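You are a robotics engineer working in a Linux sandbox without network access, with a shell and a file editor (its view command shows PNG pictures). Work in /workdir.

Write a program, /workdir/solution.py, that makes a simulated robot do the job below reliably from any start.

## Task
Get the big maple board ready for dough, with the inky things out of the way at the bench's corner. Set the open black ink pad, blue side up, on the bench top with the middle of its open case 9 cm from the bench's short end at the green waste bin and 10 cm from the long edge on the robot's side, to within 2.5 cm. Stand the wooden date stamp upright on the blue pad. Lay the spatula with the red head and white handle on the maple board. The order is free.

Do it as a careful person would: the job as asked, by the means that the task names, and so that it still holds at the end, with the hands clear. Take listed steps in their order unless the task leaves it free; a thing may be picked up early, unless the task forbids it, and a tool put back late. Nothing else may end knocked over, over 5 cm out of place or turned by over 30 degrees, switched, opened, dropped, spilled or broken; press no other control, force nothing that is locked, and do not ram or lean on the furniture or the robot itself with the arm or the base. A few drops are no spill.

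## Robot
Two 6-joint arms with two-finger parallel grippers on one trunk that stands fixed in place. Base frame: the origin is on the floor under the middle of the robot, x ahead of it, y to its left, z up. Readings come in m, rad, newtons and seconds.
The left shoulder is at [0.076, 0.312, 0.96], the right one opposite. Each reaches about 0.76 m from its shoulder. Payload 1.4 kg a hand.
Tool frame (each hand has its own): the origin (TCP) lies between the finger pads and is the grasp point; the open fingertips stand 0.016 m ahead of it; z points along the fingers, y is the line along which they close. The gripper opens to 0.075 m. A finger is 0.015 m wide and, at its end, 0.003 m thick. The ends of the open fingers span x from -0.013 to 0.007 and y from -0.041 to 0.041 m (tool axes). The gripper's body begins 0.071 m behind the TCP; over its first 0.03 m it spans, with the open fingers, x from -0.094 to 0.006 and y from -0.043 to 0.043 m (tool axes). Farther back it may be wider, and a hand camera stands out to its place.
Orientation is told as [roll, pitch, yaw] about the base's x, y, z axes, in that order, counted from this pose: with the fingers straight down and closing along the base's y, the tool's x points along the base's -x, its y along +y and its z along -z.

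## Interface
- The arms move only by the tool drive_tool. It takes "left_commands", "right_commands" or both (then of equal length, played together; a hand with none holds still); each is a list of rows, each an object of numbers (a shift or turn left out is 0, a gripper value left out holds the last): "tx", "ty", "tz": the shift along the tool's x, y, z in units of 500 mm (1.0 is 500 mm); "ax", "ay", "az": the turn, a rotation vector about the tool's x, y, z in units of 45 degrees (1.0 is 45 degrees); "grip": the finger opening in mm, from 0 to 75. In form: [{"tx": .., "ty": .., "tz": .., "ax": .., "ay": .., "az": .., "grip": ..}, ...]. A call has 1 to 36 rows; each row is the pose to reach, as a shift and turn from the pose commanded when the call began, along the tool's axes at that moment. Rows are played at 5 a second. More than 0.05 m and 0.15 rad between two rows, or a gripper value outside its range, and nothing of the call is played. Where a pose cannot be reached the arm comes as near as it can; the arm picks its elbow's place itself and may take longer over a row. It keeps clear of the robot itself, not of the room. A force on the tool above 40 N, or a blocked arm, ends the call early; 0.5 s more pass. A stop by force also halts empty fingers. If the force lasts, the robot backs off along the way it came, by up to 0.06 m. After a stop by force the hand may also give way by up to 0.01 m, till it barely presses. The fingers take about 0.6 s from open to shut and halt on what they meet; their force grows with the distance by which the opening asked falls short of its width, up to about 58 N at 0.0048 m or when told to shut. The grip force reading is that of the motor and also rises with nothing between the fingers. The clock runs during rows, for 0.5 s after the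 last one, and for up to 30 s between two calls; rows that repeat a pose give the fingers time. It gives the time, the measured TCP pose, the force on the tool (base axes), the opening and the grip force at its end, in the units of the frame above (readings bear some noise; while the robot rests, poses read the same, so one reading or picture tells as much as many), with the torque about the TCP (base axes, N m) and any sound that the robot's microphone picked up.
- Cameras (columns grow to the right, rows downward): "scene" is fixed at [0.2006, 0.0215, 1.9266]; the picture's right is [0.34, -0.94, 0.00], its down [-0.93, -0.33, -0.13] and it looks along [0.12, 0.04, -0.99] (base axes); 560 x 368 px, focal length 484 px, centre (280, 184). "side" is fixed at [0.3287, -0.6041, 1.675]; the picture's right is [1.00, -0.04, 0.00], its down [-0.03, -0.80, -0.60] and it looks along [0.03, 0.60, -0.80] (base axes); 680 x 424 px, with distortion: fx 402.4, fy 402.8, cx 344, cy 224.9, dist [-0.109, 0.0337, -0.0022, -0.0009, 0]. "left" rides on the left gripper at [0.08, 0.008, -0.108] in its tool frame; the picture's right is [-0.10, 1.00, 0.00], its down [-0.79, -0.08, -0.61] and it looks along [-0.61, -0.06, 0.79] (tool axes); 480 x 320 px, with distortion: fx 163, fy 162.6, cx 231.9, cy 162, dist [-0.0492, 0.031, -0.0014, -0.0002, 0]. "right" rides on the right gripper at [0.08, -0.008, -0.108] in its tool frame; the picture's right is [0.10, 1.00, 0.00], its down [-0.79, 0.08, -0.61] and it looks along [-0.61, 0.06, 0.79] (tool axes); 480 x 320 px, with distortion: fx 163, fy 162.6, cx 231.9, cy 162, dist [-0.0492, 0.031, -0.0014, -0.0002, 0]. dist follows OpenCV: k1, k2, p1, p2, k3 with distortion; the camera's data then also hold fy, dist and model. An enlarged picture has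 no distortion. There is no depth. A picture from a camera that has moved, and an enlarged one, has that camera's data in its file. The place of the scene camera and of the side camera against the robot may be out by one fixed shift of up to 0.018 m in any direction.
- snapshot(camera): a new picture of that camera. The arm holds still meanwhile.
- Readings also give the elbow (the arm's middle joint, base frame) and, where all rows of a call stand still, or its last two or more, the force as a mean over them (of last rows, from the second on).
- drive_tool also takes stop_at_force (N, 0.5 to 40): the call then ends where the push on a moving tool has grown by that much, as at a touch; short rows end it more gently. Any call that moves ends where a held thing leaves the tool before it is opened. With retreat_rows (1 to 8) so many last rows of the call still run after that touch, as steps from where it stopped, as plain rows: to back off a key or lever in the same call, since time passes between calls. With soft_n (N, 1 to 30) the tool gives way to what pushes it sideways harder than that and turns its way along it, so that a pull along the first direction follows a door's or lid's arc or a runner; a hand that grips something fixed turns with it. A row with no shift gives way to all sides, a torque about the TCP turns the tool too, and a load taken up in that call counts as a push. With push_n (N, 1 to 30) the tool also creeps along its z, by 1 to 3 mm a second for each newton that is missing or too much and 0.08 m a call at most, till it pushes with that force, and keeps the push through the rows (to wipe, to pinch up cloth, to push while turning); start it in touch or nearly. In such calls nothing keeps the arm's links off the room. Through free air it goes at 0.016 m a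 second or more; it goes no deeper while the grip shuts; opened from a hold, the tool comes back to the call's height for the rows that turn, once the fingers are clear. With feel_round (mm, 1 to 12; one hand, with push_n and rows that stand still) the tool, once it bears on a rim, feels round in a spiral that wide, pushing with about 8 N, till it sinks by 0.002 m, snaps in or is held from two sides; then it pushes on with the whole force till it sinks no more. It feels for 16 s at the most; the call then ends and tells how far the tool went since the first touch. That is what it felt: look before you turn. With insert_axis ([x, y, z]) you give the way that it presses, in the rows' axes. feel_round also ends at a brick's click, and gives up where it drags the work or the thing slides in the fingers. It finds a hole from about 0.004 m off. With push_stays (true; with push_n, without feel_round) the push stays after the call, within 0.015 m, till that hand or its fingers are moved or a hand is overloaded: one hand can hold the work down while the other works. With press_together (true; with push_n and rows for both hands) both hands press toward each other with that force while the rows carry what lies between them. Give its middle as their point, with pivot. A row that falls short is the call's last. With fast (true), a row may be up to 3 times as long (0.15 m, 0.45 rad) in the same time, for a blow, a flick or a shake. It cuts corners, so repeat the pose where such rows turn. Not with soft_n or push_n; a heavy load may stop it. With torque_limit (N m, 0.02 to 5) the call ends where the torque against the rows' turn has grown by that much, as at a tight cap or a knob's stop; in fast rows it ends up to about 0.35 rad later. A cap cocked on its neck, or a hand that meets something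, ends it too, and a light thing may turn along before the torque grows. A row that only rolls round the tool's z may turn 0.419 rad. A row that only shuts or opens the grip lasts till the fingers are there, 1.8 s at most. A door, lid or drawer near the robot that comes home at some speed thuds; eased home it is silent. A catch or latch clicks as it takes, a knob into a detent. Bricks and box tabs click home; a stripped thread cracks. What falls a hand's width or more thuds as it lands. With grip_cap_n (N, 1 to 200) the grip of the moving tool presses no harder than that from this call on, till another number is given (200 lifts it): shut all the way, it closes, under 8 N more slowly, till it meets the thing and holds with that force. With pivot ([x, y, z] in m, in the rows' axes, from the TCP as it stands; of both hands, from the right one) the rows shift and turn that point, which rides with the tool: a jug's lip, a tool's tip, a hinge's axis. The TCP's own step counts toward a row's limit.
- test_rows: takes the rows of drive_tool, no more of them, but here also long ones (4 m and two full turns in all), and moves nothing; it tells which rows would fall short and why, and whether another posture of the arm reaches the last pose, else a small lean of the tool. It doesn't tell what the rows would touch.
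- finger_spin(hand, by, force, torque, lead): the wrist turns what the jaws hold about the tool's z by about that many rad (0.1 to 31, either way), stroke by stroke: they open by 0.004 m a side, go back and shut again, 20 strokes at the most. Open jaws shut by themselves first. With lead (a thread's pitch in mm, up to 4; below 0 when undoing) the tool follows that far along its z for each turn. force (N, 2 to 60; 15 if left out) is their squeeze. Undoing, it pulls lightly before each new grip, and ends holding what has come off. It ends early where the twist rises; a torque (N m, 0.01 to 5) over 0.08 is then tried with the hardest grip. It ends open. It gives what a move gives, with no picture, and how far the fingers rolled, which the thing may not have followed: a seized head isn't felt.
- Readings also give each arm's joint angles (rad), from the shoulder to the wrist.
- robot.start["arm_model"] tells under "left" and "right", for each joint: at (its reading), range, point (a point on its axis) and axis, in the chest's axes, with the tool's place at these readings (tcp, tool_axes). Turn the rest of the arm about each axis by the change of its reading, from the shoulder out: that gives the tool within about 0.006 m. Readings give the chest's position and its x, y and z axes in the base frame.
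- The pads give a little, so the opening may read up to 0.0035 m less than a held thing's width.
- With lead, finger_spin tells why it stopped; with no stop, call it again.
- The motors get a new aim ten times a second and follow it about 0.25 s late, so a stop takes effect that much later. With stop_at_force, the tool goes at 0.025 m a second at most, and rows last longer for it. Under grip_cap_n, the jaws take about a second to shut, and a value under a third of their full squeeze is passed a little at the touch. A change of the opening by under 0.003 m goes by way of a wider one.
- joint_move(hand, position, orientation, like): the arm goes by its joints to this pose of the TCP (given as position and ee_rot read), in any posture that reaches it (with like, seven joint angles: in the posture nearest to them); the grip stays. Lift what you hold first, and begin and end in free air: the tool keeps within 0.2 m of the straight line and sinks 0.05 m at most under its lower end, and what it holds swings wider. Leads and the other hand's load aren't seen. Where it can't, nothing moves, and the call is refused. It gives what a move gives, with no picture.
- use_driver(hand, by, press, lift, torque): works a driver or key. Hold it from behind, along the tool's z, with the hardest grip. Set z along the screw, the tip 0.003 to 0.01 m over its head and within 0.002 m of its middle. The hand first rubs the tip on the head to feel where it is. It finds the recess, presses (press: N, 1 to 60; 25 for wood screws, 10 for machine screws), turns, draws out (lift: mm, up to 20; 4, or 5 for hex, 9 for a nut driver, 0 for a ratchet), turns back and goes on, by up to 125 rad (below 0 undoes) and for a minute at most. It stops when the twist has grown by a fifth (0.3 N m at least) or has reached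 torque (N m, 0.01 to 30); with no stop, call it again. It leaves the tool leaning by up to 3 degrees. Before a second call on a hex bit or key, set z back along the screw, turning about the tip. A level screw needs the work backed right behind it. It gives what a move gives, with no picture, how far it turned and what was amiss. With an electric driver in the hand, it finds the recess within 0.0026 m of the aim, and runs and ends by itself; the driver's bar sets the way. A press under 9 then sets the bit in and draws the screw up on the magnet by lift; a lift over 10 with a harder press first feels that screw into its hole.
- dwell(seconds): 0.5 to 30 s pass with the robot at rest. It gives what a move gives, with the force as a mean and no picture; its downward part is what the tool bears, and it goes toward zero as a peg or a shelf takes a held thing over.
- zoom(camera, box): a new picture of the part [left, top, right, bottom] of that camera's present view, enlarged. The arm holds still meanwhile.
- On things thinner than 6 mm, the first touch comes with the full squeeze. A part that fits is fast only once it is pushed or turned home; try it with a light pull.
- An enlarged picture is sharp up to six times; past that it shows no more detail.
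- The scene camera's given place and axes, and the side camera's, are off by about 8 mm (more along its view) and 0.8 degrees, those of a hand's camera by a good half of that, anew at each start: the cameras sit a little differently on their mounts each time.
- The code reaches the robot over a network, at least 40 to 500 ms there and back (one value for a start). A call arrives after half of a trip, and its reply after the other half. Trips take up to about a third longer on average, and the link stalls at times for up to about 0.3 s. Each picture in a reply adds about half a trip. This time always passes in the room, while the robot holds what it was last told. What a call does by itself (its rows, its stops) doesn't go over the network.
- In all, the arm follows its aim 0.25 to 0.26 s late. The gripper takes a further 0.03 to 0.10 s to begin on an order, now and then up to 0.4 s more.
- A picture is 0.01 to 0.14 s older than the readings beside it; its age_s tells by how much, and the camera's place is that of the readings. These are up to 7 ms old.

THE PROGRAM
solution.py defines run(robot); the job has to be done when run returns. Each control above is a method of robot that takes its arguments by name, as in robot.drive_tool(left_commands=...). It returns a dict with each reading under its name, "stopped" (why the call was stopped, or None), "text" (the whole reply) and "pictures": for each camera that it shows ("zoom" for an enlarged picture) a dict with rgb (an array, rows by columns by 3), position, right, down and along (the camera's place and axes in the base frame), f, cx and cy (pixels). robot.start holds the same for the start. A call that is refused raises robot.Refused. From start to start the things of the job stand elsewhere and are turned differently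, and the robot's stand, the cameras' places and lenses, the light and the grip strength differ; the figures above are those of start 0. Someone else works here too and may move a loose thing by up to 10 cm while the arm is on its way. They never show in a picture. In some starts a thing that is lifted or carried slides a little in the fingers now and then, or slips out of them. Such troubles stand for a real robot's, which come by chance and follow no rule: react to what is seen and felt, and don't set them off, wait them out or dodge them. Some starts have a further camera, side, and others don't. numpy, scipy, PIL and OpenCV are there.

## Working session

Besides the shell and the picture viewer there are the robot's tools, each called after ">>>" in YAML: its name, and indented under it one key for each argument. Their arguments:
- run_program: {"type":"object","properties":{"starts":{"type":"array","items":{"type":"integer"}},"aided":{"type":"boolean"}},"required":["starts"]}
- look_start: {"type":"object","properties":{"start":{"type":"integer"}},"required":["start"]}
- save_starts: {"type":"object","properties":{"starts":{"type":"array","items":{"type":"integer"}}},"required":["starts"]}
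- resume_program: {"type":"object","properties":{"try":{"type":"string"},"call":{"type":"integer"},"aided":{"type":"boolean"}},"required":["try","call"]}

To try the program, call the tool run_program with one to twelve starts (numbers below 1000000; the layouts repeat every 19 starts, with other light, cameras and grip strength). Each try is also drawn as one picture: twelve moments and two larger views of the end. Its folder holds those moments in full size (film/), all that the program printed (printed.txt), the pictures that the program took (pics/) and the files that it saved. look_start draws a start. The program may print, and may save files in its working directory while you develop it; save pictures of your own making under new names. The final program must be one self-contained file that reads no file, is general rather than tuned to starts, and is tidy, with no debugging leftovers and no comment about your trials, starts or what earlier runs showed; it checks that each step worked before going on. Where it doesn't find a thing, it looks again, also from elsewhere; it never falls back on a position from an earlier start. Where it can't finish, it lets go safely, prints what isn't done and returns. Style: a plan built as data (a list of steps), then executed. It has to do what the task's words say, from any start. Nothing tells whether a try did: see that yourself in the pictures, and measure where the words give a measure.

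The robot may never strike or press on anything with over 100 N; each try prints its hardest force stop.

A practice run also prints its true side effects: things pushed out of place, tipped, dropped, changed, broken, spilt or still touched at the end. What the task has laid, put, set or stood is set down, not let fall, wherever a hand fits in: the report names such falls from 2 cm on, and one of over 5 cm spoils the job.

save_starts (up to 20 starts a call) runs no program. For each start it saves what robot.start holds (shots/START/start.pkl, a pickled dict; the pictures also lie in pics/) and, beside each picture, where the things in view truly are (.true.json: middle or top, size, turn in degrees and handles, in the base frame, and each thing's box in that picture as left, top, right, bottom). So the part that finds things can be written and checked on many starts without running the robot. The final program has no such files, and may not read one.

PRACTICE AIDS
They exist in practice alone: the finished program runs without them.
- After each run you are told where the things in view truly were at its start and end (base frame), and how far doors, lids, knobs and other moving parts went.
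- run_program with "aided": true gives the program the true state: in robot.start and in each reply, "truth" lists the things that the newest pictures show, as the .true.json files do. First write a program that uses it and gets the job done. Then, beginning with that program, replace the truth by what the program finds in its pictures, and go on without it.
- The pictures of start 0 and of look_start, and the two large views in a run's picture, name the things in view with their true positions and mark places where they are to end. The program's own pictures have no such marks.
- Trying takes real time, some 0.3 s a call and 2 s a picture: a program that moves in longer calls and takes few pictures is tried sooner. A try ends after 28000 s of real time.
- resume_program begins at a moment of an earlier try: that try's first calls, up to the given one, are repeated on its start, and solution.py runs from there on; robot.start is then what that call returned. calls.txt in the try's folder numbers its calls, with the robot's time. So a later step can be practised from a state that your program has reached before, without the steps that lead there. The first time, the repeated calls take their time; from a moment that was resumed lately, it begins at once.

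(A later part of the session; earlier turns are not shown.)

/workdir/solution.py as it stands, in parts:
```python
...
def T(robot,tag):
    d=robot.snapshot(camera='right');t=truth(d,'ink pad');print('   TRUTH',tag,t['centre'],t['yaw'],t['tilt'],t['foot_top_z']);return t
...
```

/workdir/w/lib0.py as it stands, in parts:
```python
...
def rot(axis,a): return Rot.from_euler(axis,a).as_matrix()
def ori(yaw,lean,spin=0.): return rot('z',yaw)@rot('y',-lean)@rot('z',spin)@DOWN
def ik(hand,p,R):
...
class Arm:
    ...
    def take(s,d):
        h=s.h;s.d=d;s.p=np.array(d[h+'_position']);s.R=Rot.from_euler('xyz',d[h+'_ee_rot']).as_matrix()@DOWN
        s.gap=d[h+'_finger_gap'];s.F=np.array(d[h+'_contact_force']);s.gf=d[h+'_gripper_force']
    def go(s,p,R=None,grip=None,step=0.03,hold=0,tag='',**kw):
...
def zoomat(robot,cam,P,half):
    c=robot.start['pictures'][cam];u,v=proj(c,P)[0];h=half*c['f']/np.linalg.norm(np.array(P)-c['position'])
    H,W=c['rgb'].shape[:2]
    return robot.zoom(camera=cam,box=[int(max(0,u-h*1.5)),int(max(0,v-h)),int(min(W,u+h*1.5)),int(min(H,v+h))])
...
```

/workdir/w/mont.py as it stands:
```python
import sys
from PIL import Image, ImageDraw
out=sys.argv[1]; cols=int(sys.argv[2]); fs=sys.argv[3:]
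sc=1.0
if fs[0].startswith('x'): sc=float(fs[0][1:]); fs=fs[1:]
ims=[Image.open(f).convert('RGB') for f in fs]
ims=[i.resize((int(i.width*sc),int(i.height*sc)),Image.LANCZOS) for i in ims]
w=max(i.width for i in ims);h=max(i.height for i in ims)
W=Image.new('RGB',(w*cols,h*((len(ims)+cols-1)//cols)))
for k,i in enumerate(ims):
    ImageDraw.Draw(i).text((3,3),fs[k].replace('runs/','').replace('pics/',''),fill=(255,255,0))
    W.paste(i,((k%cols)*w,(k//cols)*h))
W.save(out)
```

View /workdir/w/a.png

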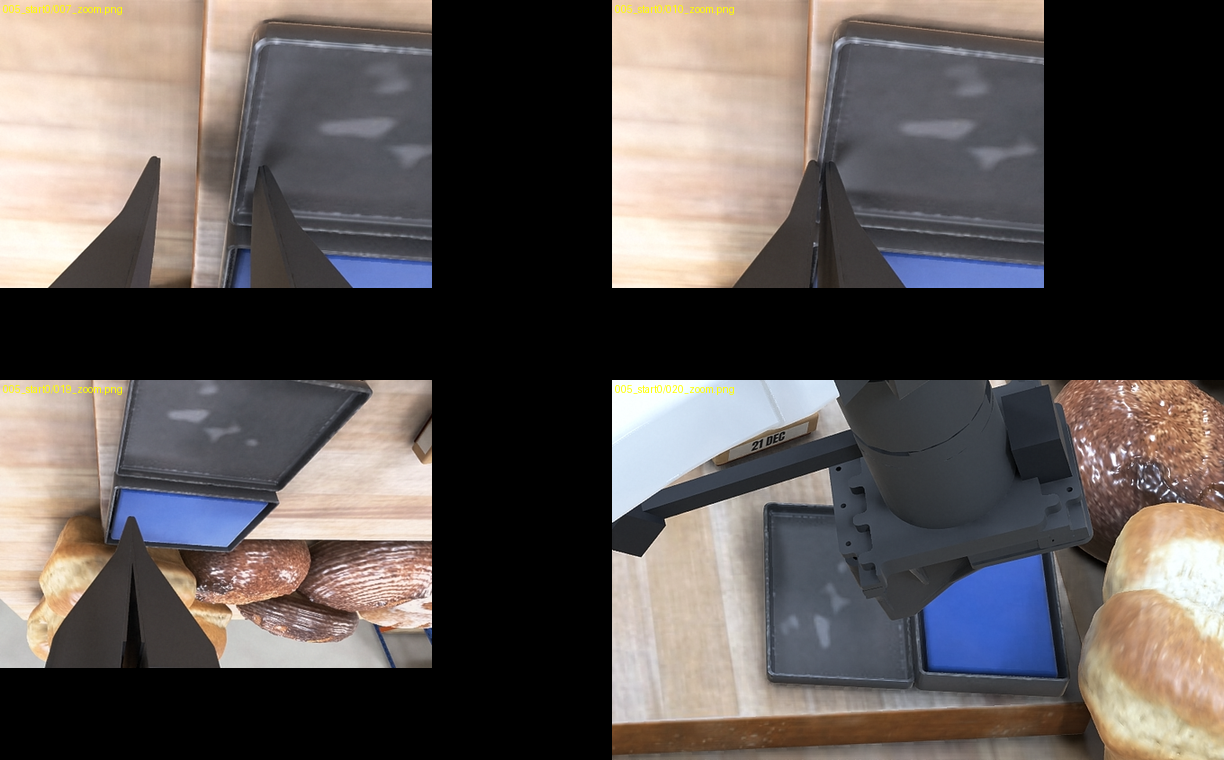

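```bash
cd /workdir; D=$(ls -d runs/* | tail -1); grep -v "^left\|^chest\|^right_" $D/printed.txt | cut -c1-420 | sed -n '15,24p'; sed -n '16,18p' $D/calls.txt | cut -c1-300
cat > w/e3.py <<'EOF'
def extra(d):
    return [l for l in d['text'].split('\n') if not l.startswith(('left_','right_','chest','t:','right joints'))]
def run(robot):
    a=Arm(robot,'right')
    a.go(a.cp+[0,0,0.10])
    R=ori(0,np.radians(25))
    a.go([.42,-.22,0.975],R,grip=30,hold=2)
    def rowsto(p,R):
        v=np.r_[a.cR.T@(p-a.cp)/.5,Rot.from_matrix(a.cR.T@R).as_rotvec()/(np.pi/4)]
        return [dict(zip(['tx','ty','tz','ax','ay','az'],map(float,v)))]
    for x in (.5,.56,.57,.58,.59,.6):
        p=np.array([x,-.22,.975]);print(x,ik('right',p,R),robot.test_rows(right_commands=rowsto(p,R))['text'])
    for x in (.5,.54,.56,.57,.575,.58,.585,.5):
        p=np.array([x,-.22,.975]);d=a.go(p,R,hold=2,step=.01);print('     ',ik('right',p,R),d['right_joint angles'],extra(d))
    a.cp=a.p.copy();a.cR=a.R.copy()
    a.go([.45,-.22,0.975],R,hold=2)
    for dp in ([.002,0,0],)*3+([-.002,0,0],)*3+([0,.002,0],)*3+([0,-.002,0],)*3+([0,0,-.002],)*3+([0,0,.002],)*4:
        a.go(a.cp+dp,R)
    a.go(a.cp,R,hold=15)
    for lean in (15,10,8,6,4):
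        R=ori(0,np.radians(lean));d=a.go(a.cp,R,hold=2);print('     ',ik('right',a.cp,R),d['right_joint angles'],extra(d))
    print(' '*3000)
EOF
cat w/lib0.py w/e3.py > solution.py
```

```text
 t 21.6 cmd [ 0.51  -0.103  0.98 ] err [45.6 21.4 14.4] rot [  5.2 -11.3  -0.1] F [5.8 2.7 1.2] gap 0.0 44.1 stop stopped in row 1 (right hand): the held thing left the tool; the commanded pose is now the measured one []
t: 21.6
right joints allow a turn about the tool's z of: [1.571, -0.873]
stopped in row 1 (right hand): the held thing left the tool; the commanded pose is now the measured one
   TRUTH dwell [0.565, -0.051, 0.918] 83.0 0 [0.91, 0.926]
 t 27.2 cmd [ 0.51  -0.103  0.93 ] err [15.6  8.6 16.6] rot [  6.4 -14.   -0.1] F [3.4 2.9 7.2] gap 0.0 44.7 stop None []
   TRUTH down [0.565, -0.051, 0.918] 83.0 0 [0.91, 0.926]
 t 29.0 cmd [ 0.51  -0.103  0.93 ] err [12.4  7.4 10.8] rot [  5.9 -12.8  -0.1] F [2.8 1.5 5.3] gap 0.02 0.2 stop None []
 t 30.5 cmd [ 0.51  -0.103  0.97 ] err [ -4.4  -1.2 -17.8] rot [ 4.  -8.8 -0.2] F [ 0.8 -0.3 -1.7] gap 0.02 0.0 stop None []
   TRUTH end [0.556, -0.055, 0.918] 83.0 0 [0.91, 0.926]
16 20.4 s zoom
17 20.7 s zoom
18 21.6 s drive_tool
```

>>> run_program:
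  starts: [0]
  aided: true

```text
start 0: the program ran to its end; ended at 50 s after 42 calls; force stops 0; side effects: none; picture: runs/006_start0/film.png
truly, at the start (base frame, m): ink pad middle [0.534, -0.049, 0.918], turned 90.0 degrees; maple bench middle [0.669, 1.07, 0.44], turned 90.0 degrees; date stamp middle [0.502, 0.067, 0.949], turned 21.0 degrees; ink pad top [0.57, -0.049, 0.924], turned 90.0 degrees; red spatula middle [0.32, 0.097, 0.884], turned -90.0 degrees; maple board top [0.484, 0.179, 0.91], turned 90.0 degrees; proofing basket middle [0.513, 0.551, 0.971], turned 80.0 degrees; proofing basket middle [0.513, 0.55, 0.952], turned 80.0 degrees; proofing basket middle [0.513, 0.55, 0.932], turned 80.0 degrees; proofing basket middle [0.513, 0.55, 0.913], turned 80.0 degrees; measuring jug middle [0.4, 0.84, 0.952], turned 110.0 degrees; maple board middle [0.504, 0.149, 0.895], turned 90.0 degrees; small white loaf middle [0.692, -0.098, 0.924]
truly, at the end (base frame, m): ink pad middle [0.534, -0.049, 0.918], turned 90.0 degrees; maple bench middle [0.669, 1.07, 0.44], turned 90.0 degrees; date stamp middle [0.502, 0.067, 0.949], turned 21.0 degrees; ink pad top [0.57, -0.049, 0.924], turned 90.0 degrees; red spatula middle [0.32, 0.097, 0.884], turned -90.0 degrees; maple board top [0.484, 0.179, 0.91], turned 90.0 degrees; small white loaf middle [0.692, -0.098, 0.924]; proofing basket middle [0.513, 0.551, 0.971], turned 80.0 degrees; proofing basket middle [0.513, 0.55, 0.952], turned 80.0 degrees; proofing basket middle [0.513, 0.55, 0.932], turned 80.0 degrees; proofing basket middle [0.513, 0.55, 0.913], turned 80.0 degrees; small sourdough loaf middle [0.711, 0.033, 0.907]; maple board middle [0.504, 0.149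, 0.895], turned 90.0 degrees; tall white loaf middle [0.843, -0.137, 0.933]; measuring jug middle [0.4, 0.84, 0.952], turned 110.0 degrees
```

```bash
cd /workdir; D=$(ls -d runs/* | tail -1); cat $D/printed.txt | sed 's/ gap.*stop None \[\]//; s/np.float64//; s/array//' | cut -c1-330
```

```text
 t 1.4 cmd [ 0.3801 -0.4095  0.9847] err [-0.1  1.2 -3. ] rot [0.2 0.5 0.1] F [ 3.8 -1.6  0.1]
 t 3.9 cmd [ 0.42  -0.22   0.975] err [-1.3  0.  -0.7] rot [-0.1  0.5  0.1] F [4.3 0.5 0.6]
0.5 (([0.1929, 0.4494, 0.    , 1.3068, 0.9562, 1.6519, 0.1752]), (0.4445847825186001)) every row is in reach
0.56 (([0.1687, 0.7507, 0.    , 0.8261, 1.1339, 1.6418, 0.1532]), (0.49425597558003626)) every row is in reach
0.57 (([0.1653, 0.823 , 0.    , 0.6985, 1.189 , 1.6404, 0.15  ]), (0.5027529536191648)) every row is in reach
0.58 (([0.162 , 0.9212, 0.    , 0.517 , 1.272 , 1.639 , 0.147 ]), (0.5113041456743281)) every row is in reach
0.59 None right hand would fall short: row 1 (row 1: the arm can't take that pose from this posture; short by 0.004 m and 0.0 rad; no clear posture reaches the last pose from here; it does with the tool turned by [0.244, 0.0, 0.105] rad about the base axes)
0.6 None right hand would fall short: row 1 (row 1: the arm can't take that pose from this posture; short by 0.013 m and 0.0 rad; no clear posture reaches the last pose from here; it does with the tool turned by [0.175, -0.192, 0.07] rad about the base axes)
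 t 7.9 cmd [ 0.5   -0.22   0.975] err [0.1 0.8 1.7] rot [-0.1 -0.8 -0.3] F [-5.2 -0.5 -1.6]
      (([0.1929, 0.4494, 0.    , 1.3068, 0.9562, 1.6519, 0.1752]), (0.4445847825186001)) [0.197, 0.438, 0.0, 1.319, 0.942, 1.658, 0.18] []
 t 10.0 cmd [ 0.54  -0.22   0.975] err [-0.6  1.6  3.3] rot [-0.1 -0.9 -0.3] F [-6.7 -0.5 -2.4]
      (([0.1761, 0.6349, 0.    , 1.0208, 1.0555, 1.6449, 0.1599]), (0.4774361877502269)) [0.182, 0.616, 0.0, 1.04, 1.038, 1.653, 0.166] []
 t 11.7 cmd [ 0.56  -0.22   0.975] err [-0.6  1.1  3.9] rot [-0.1 -0.9 -0.3] F [-7.  -1.  -2.1]
      (([0.1687, 0.7507, 0.    , 0.8261, 1.1339, 1.6418, 0.1532]), (0.49425597558003626)) [0.173, 0.728, 0.0, 0.853, 1.114, 1.649, 0.159] []
 t 13.0 cmd [ 0.57  -0.22   0.975] err [-1.2  1.8  0.3] rot [-0.2 -0.3 -0.2] F [-10.7  -0.4  -4.8]
      (([0.1653, 0.823 , 0.    , 0.6985, 1.189 , 1.6404, 0.15  ]), (0.5027529536191648)) [0.171, 0.806, 0.0, 0.728, 1.171, 1.648, 0.157] []
 t 14.3 cmd [ 0.575 -0.22   0.975] err [0.2 2.4 3.7] rot [-0.1 -0.9 -0.3] F [-12.6  -2.2  -4.7]
      (([0.1636, 0.8667, 0.    , 0.6188, 1.2249, 1.6397, 0.1485]), (0.5070219434555716)) [0.169, 0.848, 0.0, 0.642, 1.206, 1.648, 0.155] []
 t 15.6 cmd [ 0.58  -0.22   0.975] err [-0.2  2.4  4.2] rot [-0.1 -0.8 -0.3] F [-11.7  -1.2  -4.9]
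      (([0.162 , 0.9212, 0.    , 0.517 , 1.272 , 1.639 , 0.147 ]), (0.5113041456743281)) [0.169, 0.897, 0.0, 0.548, 1.251, 1.648, 0.155] []
 t 16.9 cmd [ 0.585 -0.22   0.975] err [12.1  4.8  0.2] rot [ 0.3 -3.3 -0.2] F [-32.2  -5.3 -15.9]
      (([0.1604, 1.0125, 0.    , 0.3399, 1.3579, 1.6383, 0.1456]), (0.5155992319735008)) [0.168, 0.956, 0.0, 0.464, 1.232, 1.646, 0.154] []
 t 20.3 cmd [ 0.5   -0.22   0.975] err [ 13.7   3.4 -11.8] rot [ 0.4 -2.1  0. ] F [7.4 0.6 2.6]
      (([0.1929, 0.4494, 0.    , 1.3068, 0.9562, 1.6519, 0.1752]), (0.4445847825186001)) [0.195, 0.469, 0.0, 1.335, 0.871, 1.653, 0.176] []
 t 21.9 cmd [ 0.45  -0.22   0.975] err [-0.8  2.8 -2.5] rot [ 0.1  0.1 -0.1] F [6.3 0.5 2.4]
 t 22.9 cmd [ 0.452 -0.22   0.975] err [-2.7  2.6 -2.6] rot [ 0.1  0.1 -0.1] F [ 1.7 -0.2 -0.6]
 t 23.7 cmd [ 0.454 -0.22   0.975] err [-4.4  2.6 -2.3] rot [ 0.1  0.1 -0.1] F [-2.8 -1.3 -1.8]
 t 24.6 cmd [ 0.456 -0.22   0.975] err [-5.1  2.8 -0.7] rot [ 0.2 -0.2 -0.2] F [-3.8 -1.5 -2. ]
 t 25.5 cmd [ 0.454 -0.22   0.975] err [-3.   2.4 -0.5] rot [ 0.2 -0.2 -0.2] F [-1.5 -0.4 -1.5]
 t 26.4 cmd [ 0.452 -0.22   0.975] err [-1.6  2.6 -0.8] rot [ 0.1 -0.2 -0.2] F [3.  2.  1.9]
 t 27.3 cmd [ 0.45  -0.22   0.975] err [-1.1  2.5 -2.4] rot [ 0.1  0.2 -0.1] F [4.2 0.5 1.2]
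 t 28.2 cmd [ 0.45  -0.218  0.975] err [-1.4  1.6 -2.4] rot [ 0.   0.2 -0.1] F [3.3 0.3 0.8]
 t 29.1 cmd [ 0.45  -0.216  0.975] err [-1.8  1.6 -2.5] rot [ 0.   0.1 -0.1] F [ 2.1 -0.3 -0.4]
 t 30.0 cmd [ 0.45  -0.214  0.975] err [-1.9  1.8 -2.5] rot [ 0.   0.1 -0.1] F [-0.8 -0.7 -1.8]
 t 30.9 cmd [ 0.45  -0.216  0.975] err [-2.1  3.2 -2.4] rot [ 0.1  0.1 -0.1] F [3.3 0.8 0.7]
 t 31.8 cmd [ 0.45  -0.218  0.975] err [-1.5  3.4 -2.3] rot [ 0.   0.1 -0.3] F [3.1 1.7 0.5]
 t 32.7 cmd [ 0.45  -0.22   0.975] err [-2.1  4.  -2.8] rot [ 0.   0.2 -0.4] F [3.5 1.9 1.6]
 t 33.6 cmd [ 0.45  -0.22   0.973] err [-2.2  3.6 -2.4] rot [ 0.   0.3 -0.4] F [4.  1.9 1.7]
 t 34.5 cmd [ 0.45  -0.22   0.971] err [-2.9  3.6 -2.4] rot [-0.1  0.4 -0.4] F [1.8 1.4 1.9]
 t 35.4 cmd [ 0.45  -0.22   0.969] err [-2.5  3.7 -2. ] rot [-0.1  0.3 -0.4] F [3.8 1.8 2.7]
 t 36.3 cmd [ 0.45  -0.22   0.971] err [-2.4  3.7 -3.8] rot [-0.1  0.3 -0.4] F [ 1.   0.1 -1.2]
 t 37.2 cmd [ 0.45  -0.22   0.973] err [-2.7  3.4 -5.2] rot [-0.1  0.3 -0.4] F [ 2.3  0.7 -2.1]
 t 38.0 cmd [ 0.45  -0.22   0.975] err [-4.2  3.5 -6.4] rot [-0.1  0.6 -0.3] F [-0.4  0.5 -3.3]
 t 39.0 cmd [ 0.45  -0.22   0.977] err [-4.3  3.1 -7.1] rot [-0.1  0.6 -0.4] F [ 1.5 -0.3 -0.6]
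 t 42.9 cmd [ 0.45  -0.22   0.977] err [-4.1  3.1 -6.9] rot [-0.1  0.5 -0.4] F [ 0.8  1.  -1.5]
 t 44.4 cmd [ 0.45  -0.22   0.977] err [-3.6  2.6  0.5] rot [-0.3 -0.5 -0.5] F [-4.7 -0.6 -1.7]
      (([0.2026, 0.4186, 0.    , 1.3154, 1.1509, 1.6229, 0.1959]), (0.443453996891345)) [0.215, 0.398, 0.0, 1.344, 1.138, 1.635, 0.213] []
 t 45.7 cmd [ 0.45  -0.22   0.977] err [-3.4  3.1  1.4] rot [-0.4 -0.6 -0.6] F [ 0.   0.3 -0.2]
      (([0.1953, 0.5122, 0.    , 1.1748, 1.2834, 1.6045, 0.1924]), (0.4609214600070833)) [0.208, 0.49, 0.0, 1.203, 1.271, 1.616, 0.213] []
 t 47.0 cmd [ 0.45  -0.22   0.977] err [-3.3  3.   0.9] rot [-0.2 -0.8 -0.1] F [-5.2 -0.3 -1.7]
      (([0.1925, 0.5519, 0.    , 1.1146, 1.338 , 1.5974, 0.1907]), (0.4677108136289053)) [0.204, 0.524, 0.0, 1.152, 1.316, 1.606, 0.202] []
 t 48.3 cmd [ 0.45  -0.22   0.977] err [-2.4  3.1  1.7] rot [-0.3 -0.7 -0.2] F [-4.8 -0.2 -1.9]
      (([0.1898, 0.5934, 0.    , 1.0513, 1.394 , 1.5905, 0.1888]), (0.4743828139960437)) [0.201, 0.572, 0.0, 1.079, 1.379, 1.6, 0.202] []
 t 49.5 cmd [ 0.45  -0.22   0.977] err [-3.6  3.6  1.7] rot [-0.3 -0.7 -0.3] F [-6.3 -0.5 -2.6]
      (([0.1872, 0.637 , 0.    , 0.9843, 1.4517, 1.5838, 0.1868]), (0.4809346248185876)) [0.201, 0.607, 0.0, 1.023, 1.431, 1.593, 0.202] []
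                                                                                                                                                                                                                                                                                                                                          
```

```bash
cd /workdir; mkdir -p src; cat > w/e4.py <<'EOF'
import pickle
def fkq(hand,q):
    s=1 if hand=='right' else -1
    q1,q2,_,q3,q4,q5,q6=q; q1*=s;q6*=s;side=(np.pi/2-q5)*s
    pit=q2+q3+q4-np.pi/2;e=q2+q3-np.arctan2(.06,.245);L2=np.hypot(.245,.06)
    r=.02+.264*np.sin(q2)+L2*np.sin(e)+.074*np.cos(pit);h=.264*np.cos(q2)+L2*np.cos(e)-.074*np.sin(pit)
    R=rot('z',q1)@rot('y',pit)@rot('z',side)@rot('x',q6)@np.array([[0,0,1],[0,1,0],[-1,0,0.]])
    return np.array([.06,-.3*s,.96])+rot('z',q1)@[r,0,h]+.044*R[:,0]+.1663*R[:,2],R
def travel(a,p,R,grip=75):
    q0=ik(a.h,a.cp,a.cR)[0];q1=ik(a.h,np.array(p),R)[0]
    n=int(min(34,max(3,np.abs(q1-q0).sum()/.13,np.linalg.norm(p-a.cp)/.03)));rows=[]
    for k in list(range(1,n+1))+[n]:
        P,Q=fkq(a.h,q0+(q1-q0)*k/n)
        v=np.r_[a.cR.T@(P-a.cp)/.5,Rot.from_matrix(a.cR.T@Q).as_rotvec()/(np.pi/4),grip]
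        rows.append(dict(zip(['tx','ty','tz','ax','ay','az','grip'],map(float,v))))
    d=a.r.drive_tool(**{a.h+'_commands':rows});a.take(d);a.cp=P;a.cR=Q
    print(a.h,P,(a.p-P)*1000,d['stopped'])
def az(h,p): return np.arctan2(p[1]-(.3 if h=='left' else -.3),p[0]-.06)
def least(h,p,yaw,l0):
    for l in range(l0,76,2):
        R=ori(yaw,np.radians(l));k=ik(h,np.array(p),R)
        if k and k[1]<.503 and abs(k[0][4])<1.48 and abs(k[0][6])<2: return R
def run(robot):
    D=[];TR={}
    def keep(tag,d,a=None):
        for t in d['truth']:
            if 'centre' in t: TR[t['name']]=t
            elif t['name']=='maple board': TR['top']=t
        D.append(dict(tag=tag,pic=list(d['pictures'].values())[0],truth=dict(TR),hand=a and (a.h,a.p,a.R,a.gap)))
    def hand(tag,a,z=True):
        keep(tag,robot.snapshot(camera=a.h),a)
        if z: keep(tag+'_z',robot.zoom(camera=a.h,box=[112,40,352,200]),a)
    keep('start',robot.start)
    A={h:Arm(robot,h) for h in('left','right')}
    def park(a):
        s=1 if a.h=='left' else -1
        travel(a,np.array([.13,s*.56,1.04]),ori(s*np.radians(85),np.radians(15)))
    for h,a in A.items():
        p=np.r_[a.cp[:2],max(a.cp[2],.93)];a.go(p)
        p=np.r_[a.cp[0]-.05,a.cp[1],1.04];travel(a,p,ori(az(h,p),np.radians(20)))
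        park(a);keep('tips',robot.zoom(camera=h,box=[157,100,307,200]),a)
    keep('scene',robot.snapshot(camera='scene'))
    if 'side' in robot.start['pictures']: keep('side',robot.snapshot(camera='side'))
    B=np.array(TR['maple bench']['centre']);goal=np.array([B[0]-.381+.1,B[1]-1.37+.09,.88])
    C=lambda n:np.array(TR[n]['centre'])
    for n,half in (('ink pad',.12),('date stamp',.09),('red spatula',.16)):
        keep('scene_'+n,zoomat(robot,'scene',C(n),half))
    keep('scene_board',zoomat(robot,'scene',TR['top']['top'],.25))
    def to(a,p,yaw,l0,grip=75):
        R=least(a.h,p,yaw,l0)
        if R is None: print('no reach',p);return False
        travel(a,np.array(p),R,grip);return True
    a=A['right']
    to(a,goal+[0,0,.14],0,20);hand('goal_hi',a,False)
    to(a,goal+[0,0,.06],0,10);hand('goal',a,False);keep('tips2',robot.zoom(camera='right',box=[157,100,307,200]),a)
    to(a,goal+[0,0,.16],0,20)
    p=C('ink pad')+[-.08,-.04,.125];to(a,p,az('right',p)/2,25);hand('pad_hi',a)
    s=1 if C('date stamp')[1]<C('ink pad')[1]-.08 else -1
    p=C('ink pad')+[-.03,s*.054,.12];to(a,p,0,20,30)
    p=C('ink pad')+[-.03,s*.054,.05];to(a,p,0,20,30);hand('pad',a)
    p=C('ink pad')+[-.05,s*.054,.125];to(a,p,0,25)
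    K=C('date stamp');h=min(A,key=lambda h:abs(K[1]-(.3 if h=='left' else -.3))+(.08 if h=='left' else 0))
    if h=='left':
        park(a);a=A[h];to(a,[.3,.25,1.06],-.2,30)
    for tag,back,z in (('stamp_hi',.10,1.04),('stamp',.055,.995),(None,.12,1.05)):
        K=C('date stamp');y=az(h,K);p=np.r_[K[:2]-back*np.array([np.cos(y),np.sin(y)]),z]
        if to(a,p,y,45) and tag: hand(tag,a)
    if h=='right': park(a)
    a=A['left'];to(a,[.3,.25,1.06],-.2,30)
    for tag,z in (('spat_hi',1.03),('spat',.945),(None,1.03)):
        p=np.r_[C('red spatula')[:2]-[.05*(z>1),0],z]
        if to(a,p,-np.pi/2 if z<1 else -.9,0,40) and tag: hand(tag,a)
    pickle.dump(D,open('data.pkl','wb'))
    print(' '*3000)
EOF
cat w/lib0.py w/e4.py > solution.py; python3 -c "
exec(open('solution.py').read())
for h in ('left','right'):
  q=np.array([.3,.7,0,1.2,.6,1.2,.5]);print(ik(h,*fkq(h,q)))
print(ik('left',np.array([.13,.56,1.04]),ori(np.radians(85),np.radians(15))))"
```

```text
(array([0.3, 0.7, 0. , 1.2, 0.6, 1.2, 0.5]), np.float64(0.45795479838357867))
(array([0.3, 0.7, 0. , 1.2, 0.6, 1.2, 0.5]), np.float64(0.45795479838357867))
(array([-1.3074, -0.0574,  0.    ,  1.6282,  1.3129,  1.6161,  0.1702]), np.float64(0.3969015184623604))
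```

>>> run_program:
  starts: [7,9,5]
  aided: true

```text
start 7: the program ran to its end; ended at 56 s after 44 calls; force stops 0; side effects: none; picture: runs/007_start7/film.png
truly, at the start (base frame, m): ink pad middle [0.645, -0.126, 0.918], turned 90.0 degrees; maple bench middle [0.819, 0.97, 0.44], turned 90.0 degrees; date stamp middle [0.745, -0.018, 0.949], turned -102.0 degrees; ink pad top [0.681, -0.126, 0.924], turned 90.0 degrees; red spatula middle [0.461, 0.267, 0.884], turned 89.0 degrees; maple board top [0.634, 0.079, 0.91], turned 90.0 degrees; proofing basket middle [0.663, 0.45, 0.913], turned 80.0 degrees; proofing basket middle [0.663, 0.45, 0.932], turned 80.0 degrees; proofing basket middle [0.663, 0.45, 0.952], turned 80.0 degrees; proofing basket middle [0.663, 0.451, 0.971], turned 80.0 degrees; maple board middle [0.654, 0.049, 0.895], turned 90.0 degrees
truly, at the end (base frame, m): ink pad middle [0.645, -0.126, 0.918], turned 90.0 degrees; maple bench middle [0.819, 0.97, 0.44], turned 90.0 degrees; date stamp middle [0.745, -0.018, 0.949], turned -102.0 degrees; ink pad top [0.681, -0.126, 0.924], turned 90.0 degrees; red spatula middle [0.461, 0.267, 0.884], turned 89.0 degrees; maple board top [0.634, 0.079, 0.91], turned 90.0 degrees; proofing basket middle [0.663, 0.451, 0.971], turned 80.0 degrees; proofing basket middle [0.663, 0.45, 0.952], turned 80.0 degrees; proofing basket middle [0.663, 0.45, 0.932], turned 80.0 degrees; proofing basket middle [0.663, 0.45, 0.913], turned 80.0 degrees; maple board middle [0.654, 0.049, 0.895], turned 90.0 degrees

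start 9: the program ran to its end; ended at 58 s after 44 calls; force stops 0; side effects: none; picture: runs/007_start9/film.png
truly, at the start (base frame, m): ink pad middle [0.502, -0.084, 0.918], turned 90.0 degrees; maple bench middle [0.719, 0.97, 0.44], turned 90.0 degrees; date stamp middle [0.643, -0.087, 0.949], turned 82.0 degrees; ink pad top [0.538, -0.084, 0.924], turned 90.0 degrees; red spatula middle [0.366, 0.297, 0.884], turned 86.0 degrees; maple board top [0.534, 0.079, 0.91], turned 90.0 degrees; proofing basket middle [0.563, 0.45, 0.913], turned 80.0 degrees; proofing basket middle [0.563, 0.45, 0.932], turned 80.0 degrees; proofing basket middle [0.563, 0.45, 0.952], turned 80.0 degrees; proofing basket middle [0.563, 0.451, 0.971], turned 80.0 degrees; maple board middle [0.554, 0.049, 0.895], turned 90.0 degrees
truly, at the end (base frame, m): ink pad middle [0.502, -0.084, 0.918], turned 90.0 degrees; maple bench middle [0.719, 0.97, 0.44], turned 90.0 degrees; date stamp middle [0.643, -0.087, 0.949], turned 82.0 degrees; ink pad top [0.538, -0.084, 0.924], turned 90.0 degrees; red spatula middle [0.366, 0.297, 0.884], turned 86.0 degrees; maple board top [0.534, 0.079, 0.91], turned 90.0 degrees; proofing basket middle [0.563, 0.451, 0.971], turned 80.0 degrees; proofing basket middle [0.563, 0.45, 0.952], turned 80.0 degrees; proofing basket middle [0.563, 0.45, 0.932], turned 80.0 degrees; proofing basket middle [0.563, 0.45, 0.913], turned 80.0 degrees; maple board middle [0.554, 0.049, 0.895], turned 90.0 degrees

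start 5: the program ran to its end; ended at 83 s after 44 calls; force stops 0; side effects: none; picture: runs/007_start5/film.png
truly, at the start (base frame, m): ink pad middle [0.527, 0.034, 0.918], turned 90.0 degrees; maple bench middle [0.719, 1.02, 0.44], turned 90.0 degrees; date stamp middle [0.517, -0.087, 0.949], turned 118.0 degrees; ink pad top [0.563, 0.034, 0.924], turned 90.0 degrees; red spatula middle [0.37, 0.047, 0.884], turned -90.0 degrees; maple board top [0.534, 0.129, 0.91], turned 90.0 degrees; maple board middle [0.554, 0.099, 0.895], turned 90.0 degrees; proofing basket middle [0.563, 0.5, 0.913], turned 80.0 degrees; proofing basket middle [0.563, 0.5, 0.932], turned 80.0 degrees; proofing basket middle [0.563, 0.5, 0.952], turned 80.0 degrees; proofing basket middle [0.563, 0.501, 0.971], turned 80.0 degrees
truly, at the end (base frame, m): ink pad middle [0.527, 0.034, 0.918], turned 90.0 degrees; maple bench middle [0.719, 1.02, 0.44], turned 90.0 degrees; date stamp middle [0.517, -0.087, 0.949], turned 118.0 degrees; ink pad top [0.563, 0.034, 0.924], turned 90.0 degrees; red spatula middle [0.37, 0.047, 0.884], turned -90.0 degrees; maple board top [0.534, 0.129, 0.91], turned 90.0 degrees; maple board middle [0.554, 0.099, 0.895], turned 90.0 degrees
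```

```bash
cd /workdir; ls runs/*start9; cat runs/*start7/printed.txt | cut -c1-100 | tail -22;  python3 w/mont.py w/a.png 5 x0.6 $(ls runs/*start9/pics/*.png | tail -n +5)
```

```text
calls.txt
data.pkl
film
film.png
pics
printed.txt
solution.py
 t 1.0 cmd [0.3974 0.2995 0.93  ] err [-1.   0.6 -5.7] rot [ 0.1  0.9 -0. ] F [-4.1  0.1 -2.8] gap 0
left [0.3474 0.2995 1.04  ] [1.9 1.6 1.8] None
left [0.13 0.56 1.04] [-0.1 -0.3 -0.5] None
 t 7.0 cmd [ 0.3982 -0.2996  0.93  ] err [-2.4  0.4 -6. ] rot [-0.   0.9  0.1] F [-2.9 -0.5 -3.1] ga
right [ 0.3482 -0.2996  1.04  ] [2.9 0.8 0.5] None
right [ 0.13 -0.56  1.04] [ 1.8 -0.9  1.1] None
right [ 0.538 -0.31   1.02 ] [-0.9 -0.2  4.4] None
right [ 0.538 -0.31   0.94 ] [0.7 1.  6. ] None
right [ 0.538 -0.31   1.04 ] [ 1.2  1.2 -3.4] None
right [ 0.565 -0.166  1.043] [-1.8 -0.2  2.5] None
right [ 0.615 -0.18   1.038] [-4.9  1.6  2.8] None
right [ 0.615 -0.18   0.968] [-1.9  0.1  4.2] None
right [ 0.595 -0.18   1.043] [ 1.   0.  -6.5] None
right [ 0.6525 -0.0561  1.04  ] [-2.2294 -3.7318  9.1   ] None
right [ 0.6941 -0.0389  0.995 ] [-1.3412 -2.7625  6.8   ] None
right [ 0.634  -0.0637  1.05  ] [ 2.8647  0.7818 -2.8   ] None
right [ 0.13 -0.56  1.04] [ 2.2 -2.6 -0.7] None
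left [0.3  0.25 1.06] [-0.4  1.4 -0.2] None
left [0.411 0.267 1.03 ] [-0.5 -0.7  1.5] None
left [0.461 0.267 0.945] [0.4 1.  2.9] None
left [0.411 0.267 1.03 ] [ 0.7 -0.4 -6.7] None
                                                                                                    
```

View /workdir/w/a.png

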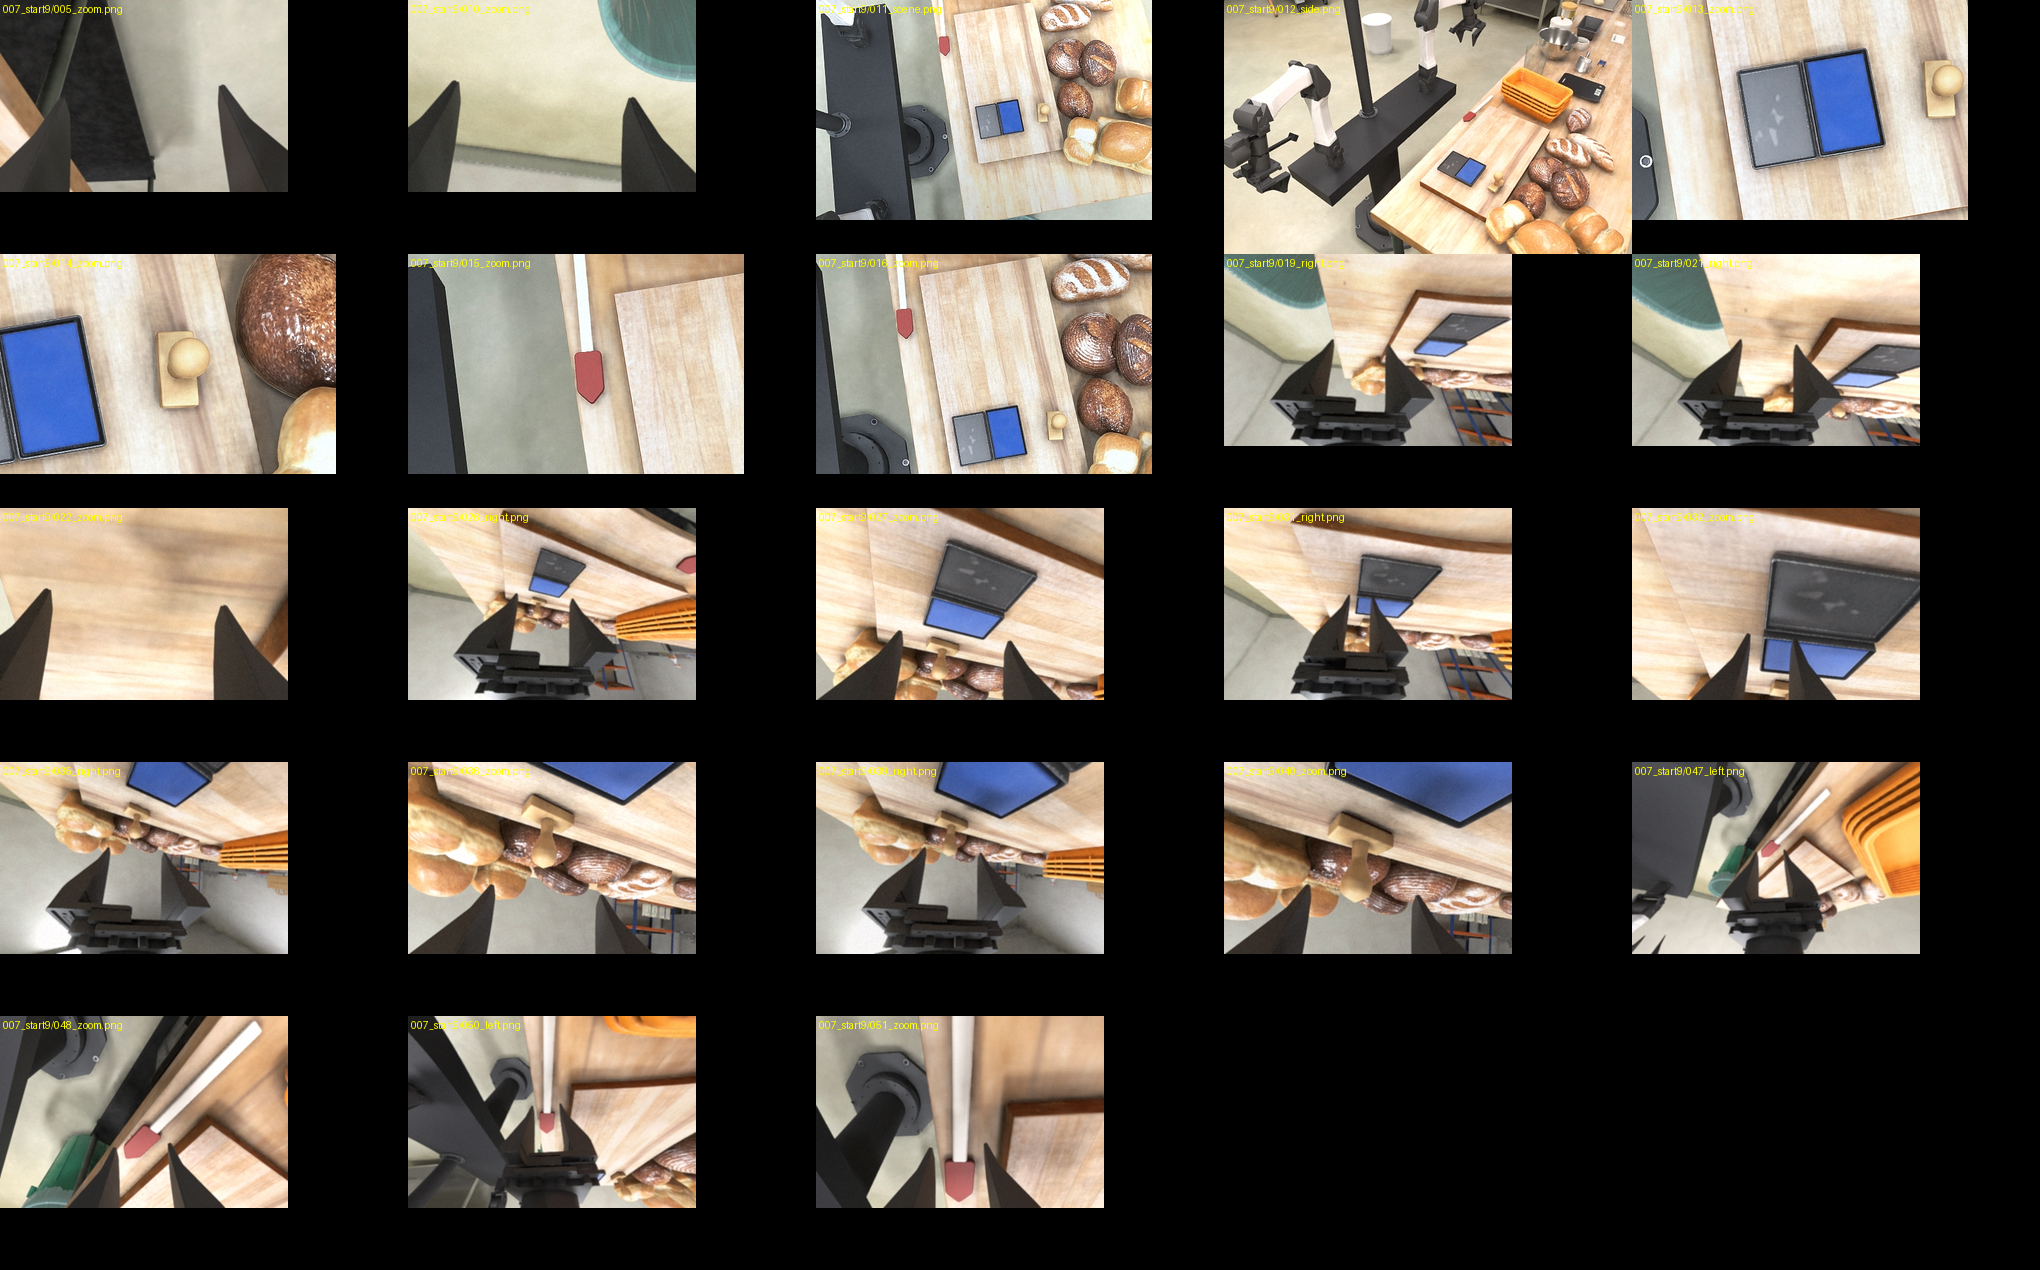

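```bash
cd /workdir; sed -i 's/s\*np.radians(85)/s*np.radians(112)/' w/e4.py; cat w/lib0.py w/e4.py > solution.py
```

```text
(no output)
```

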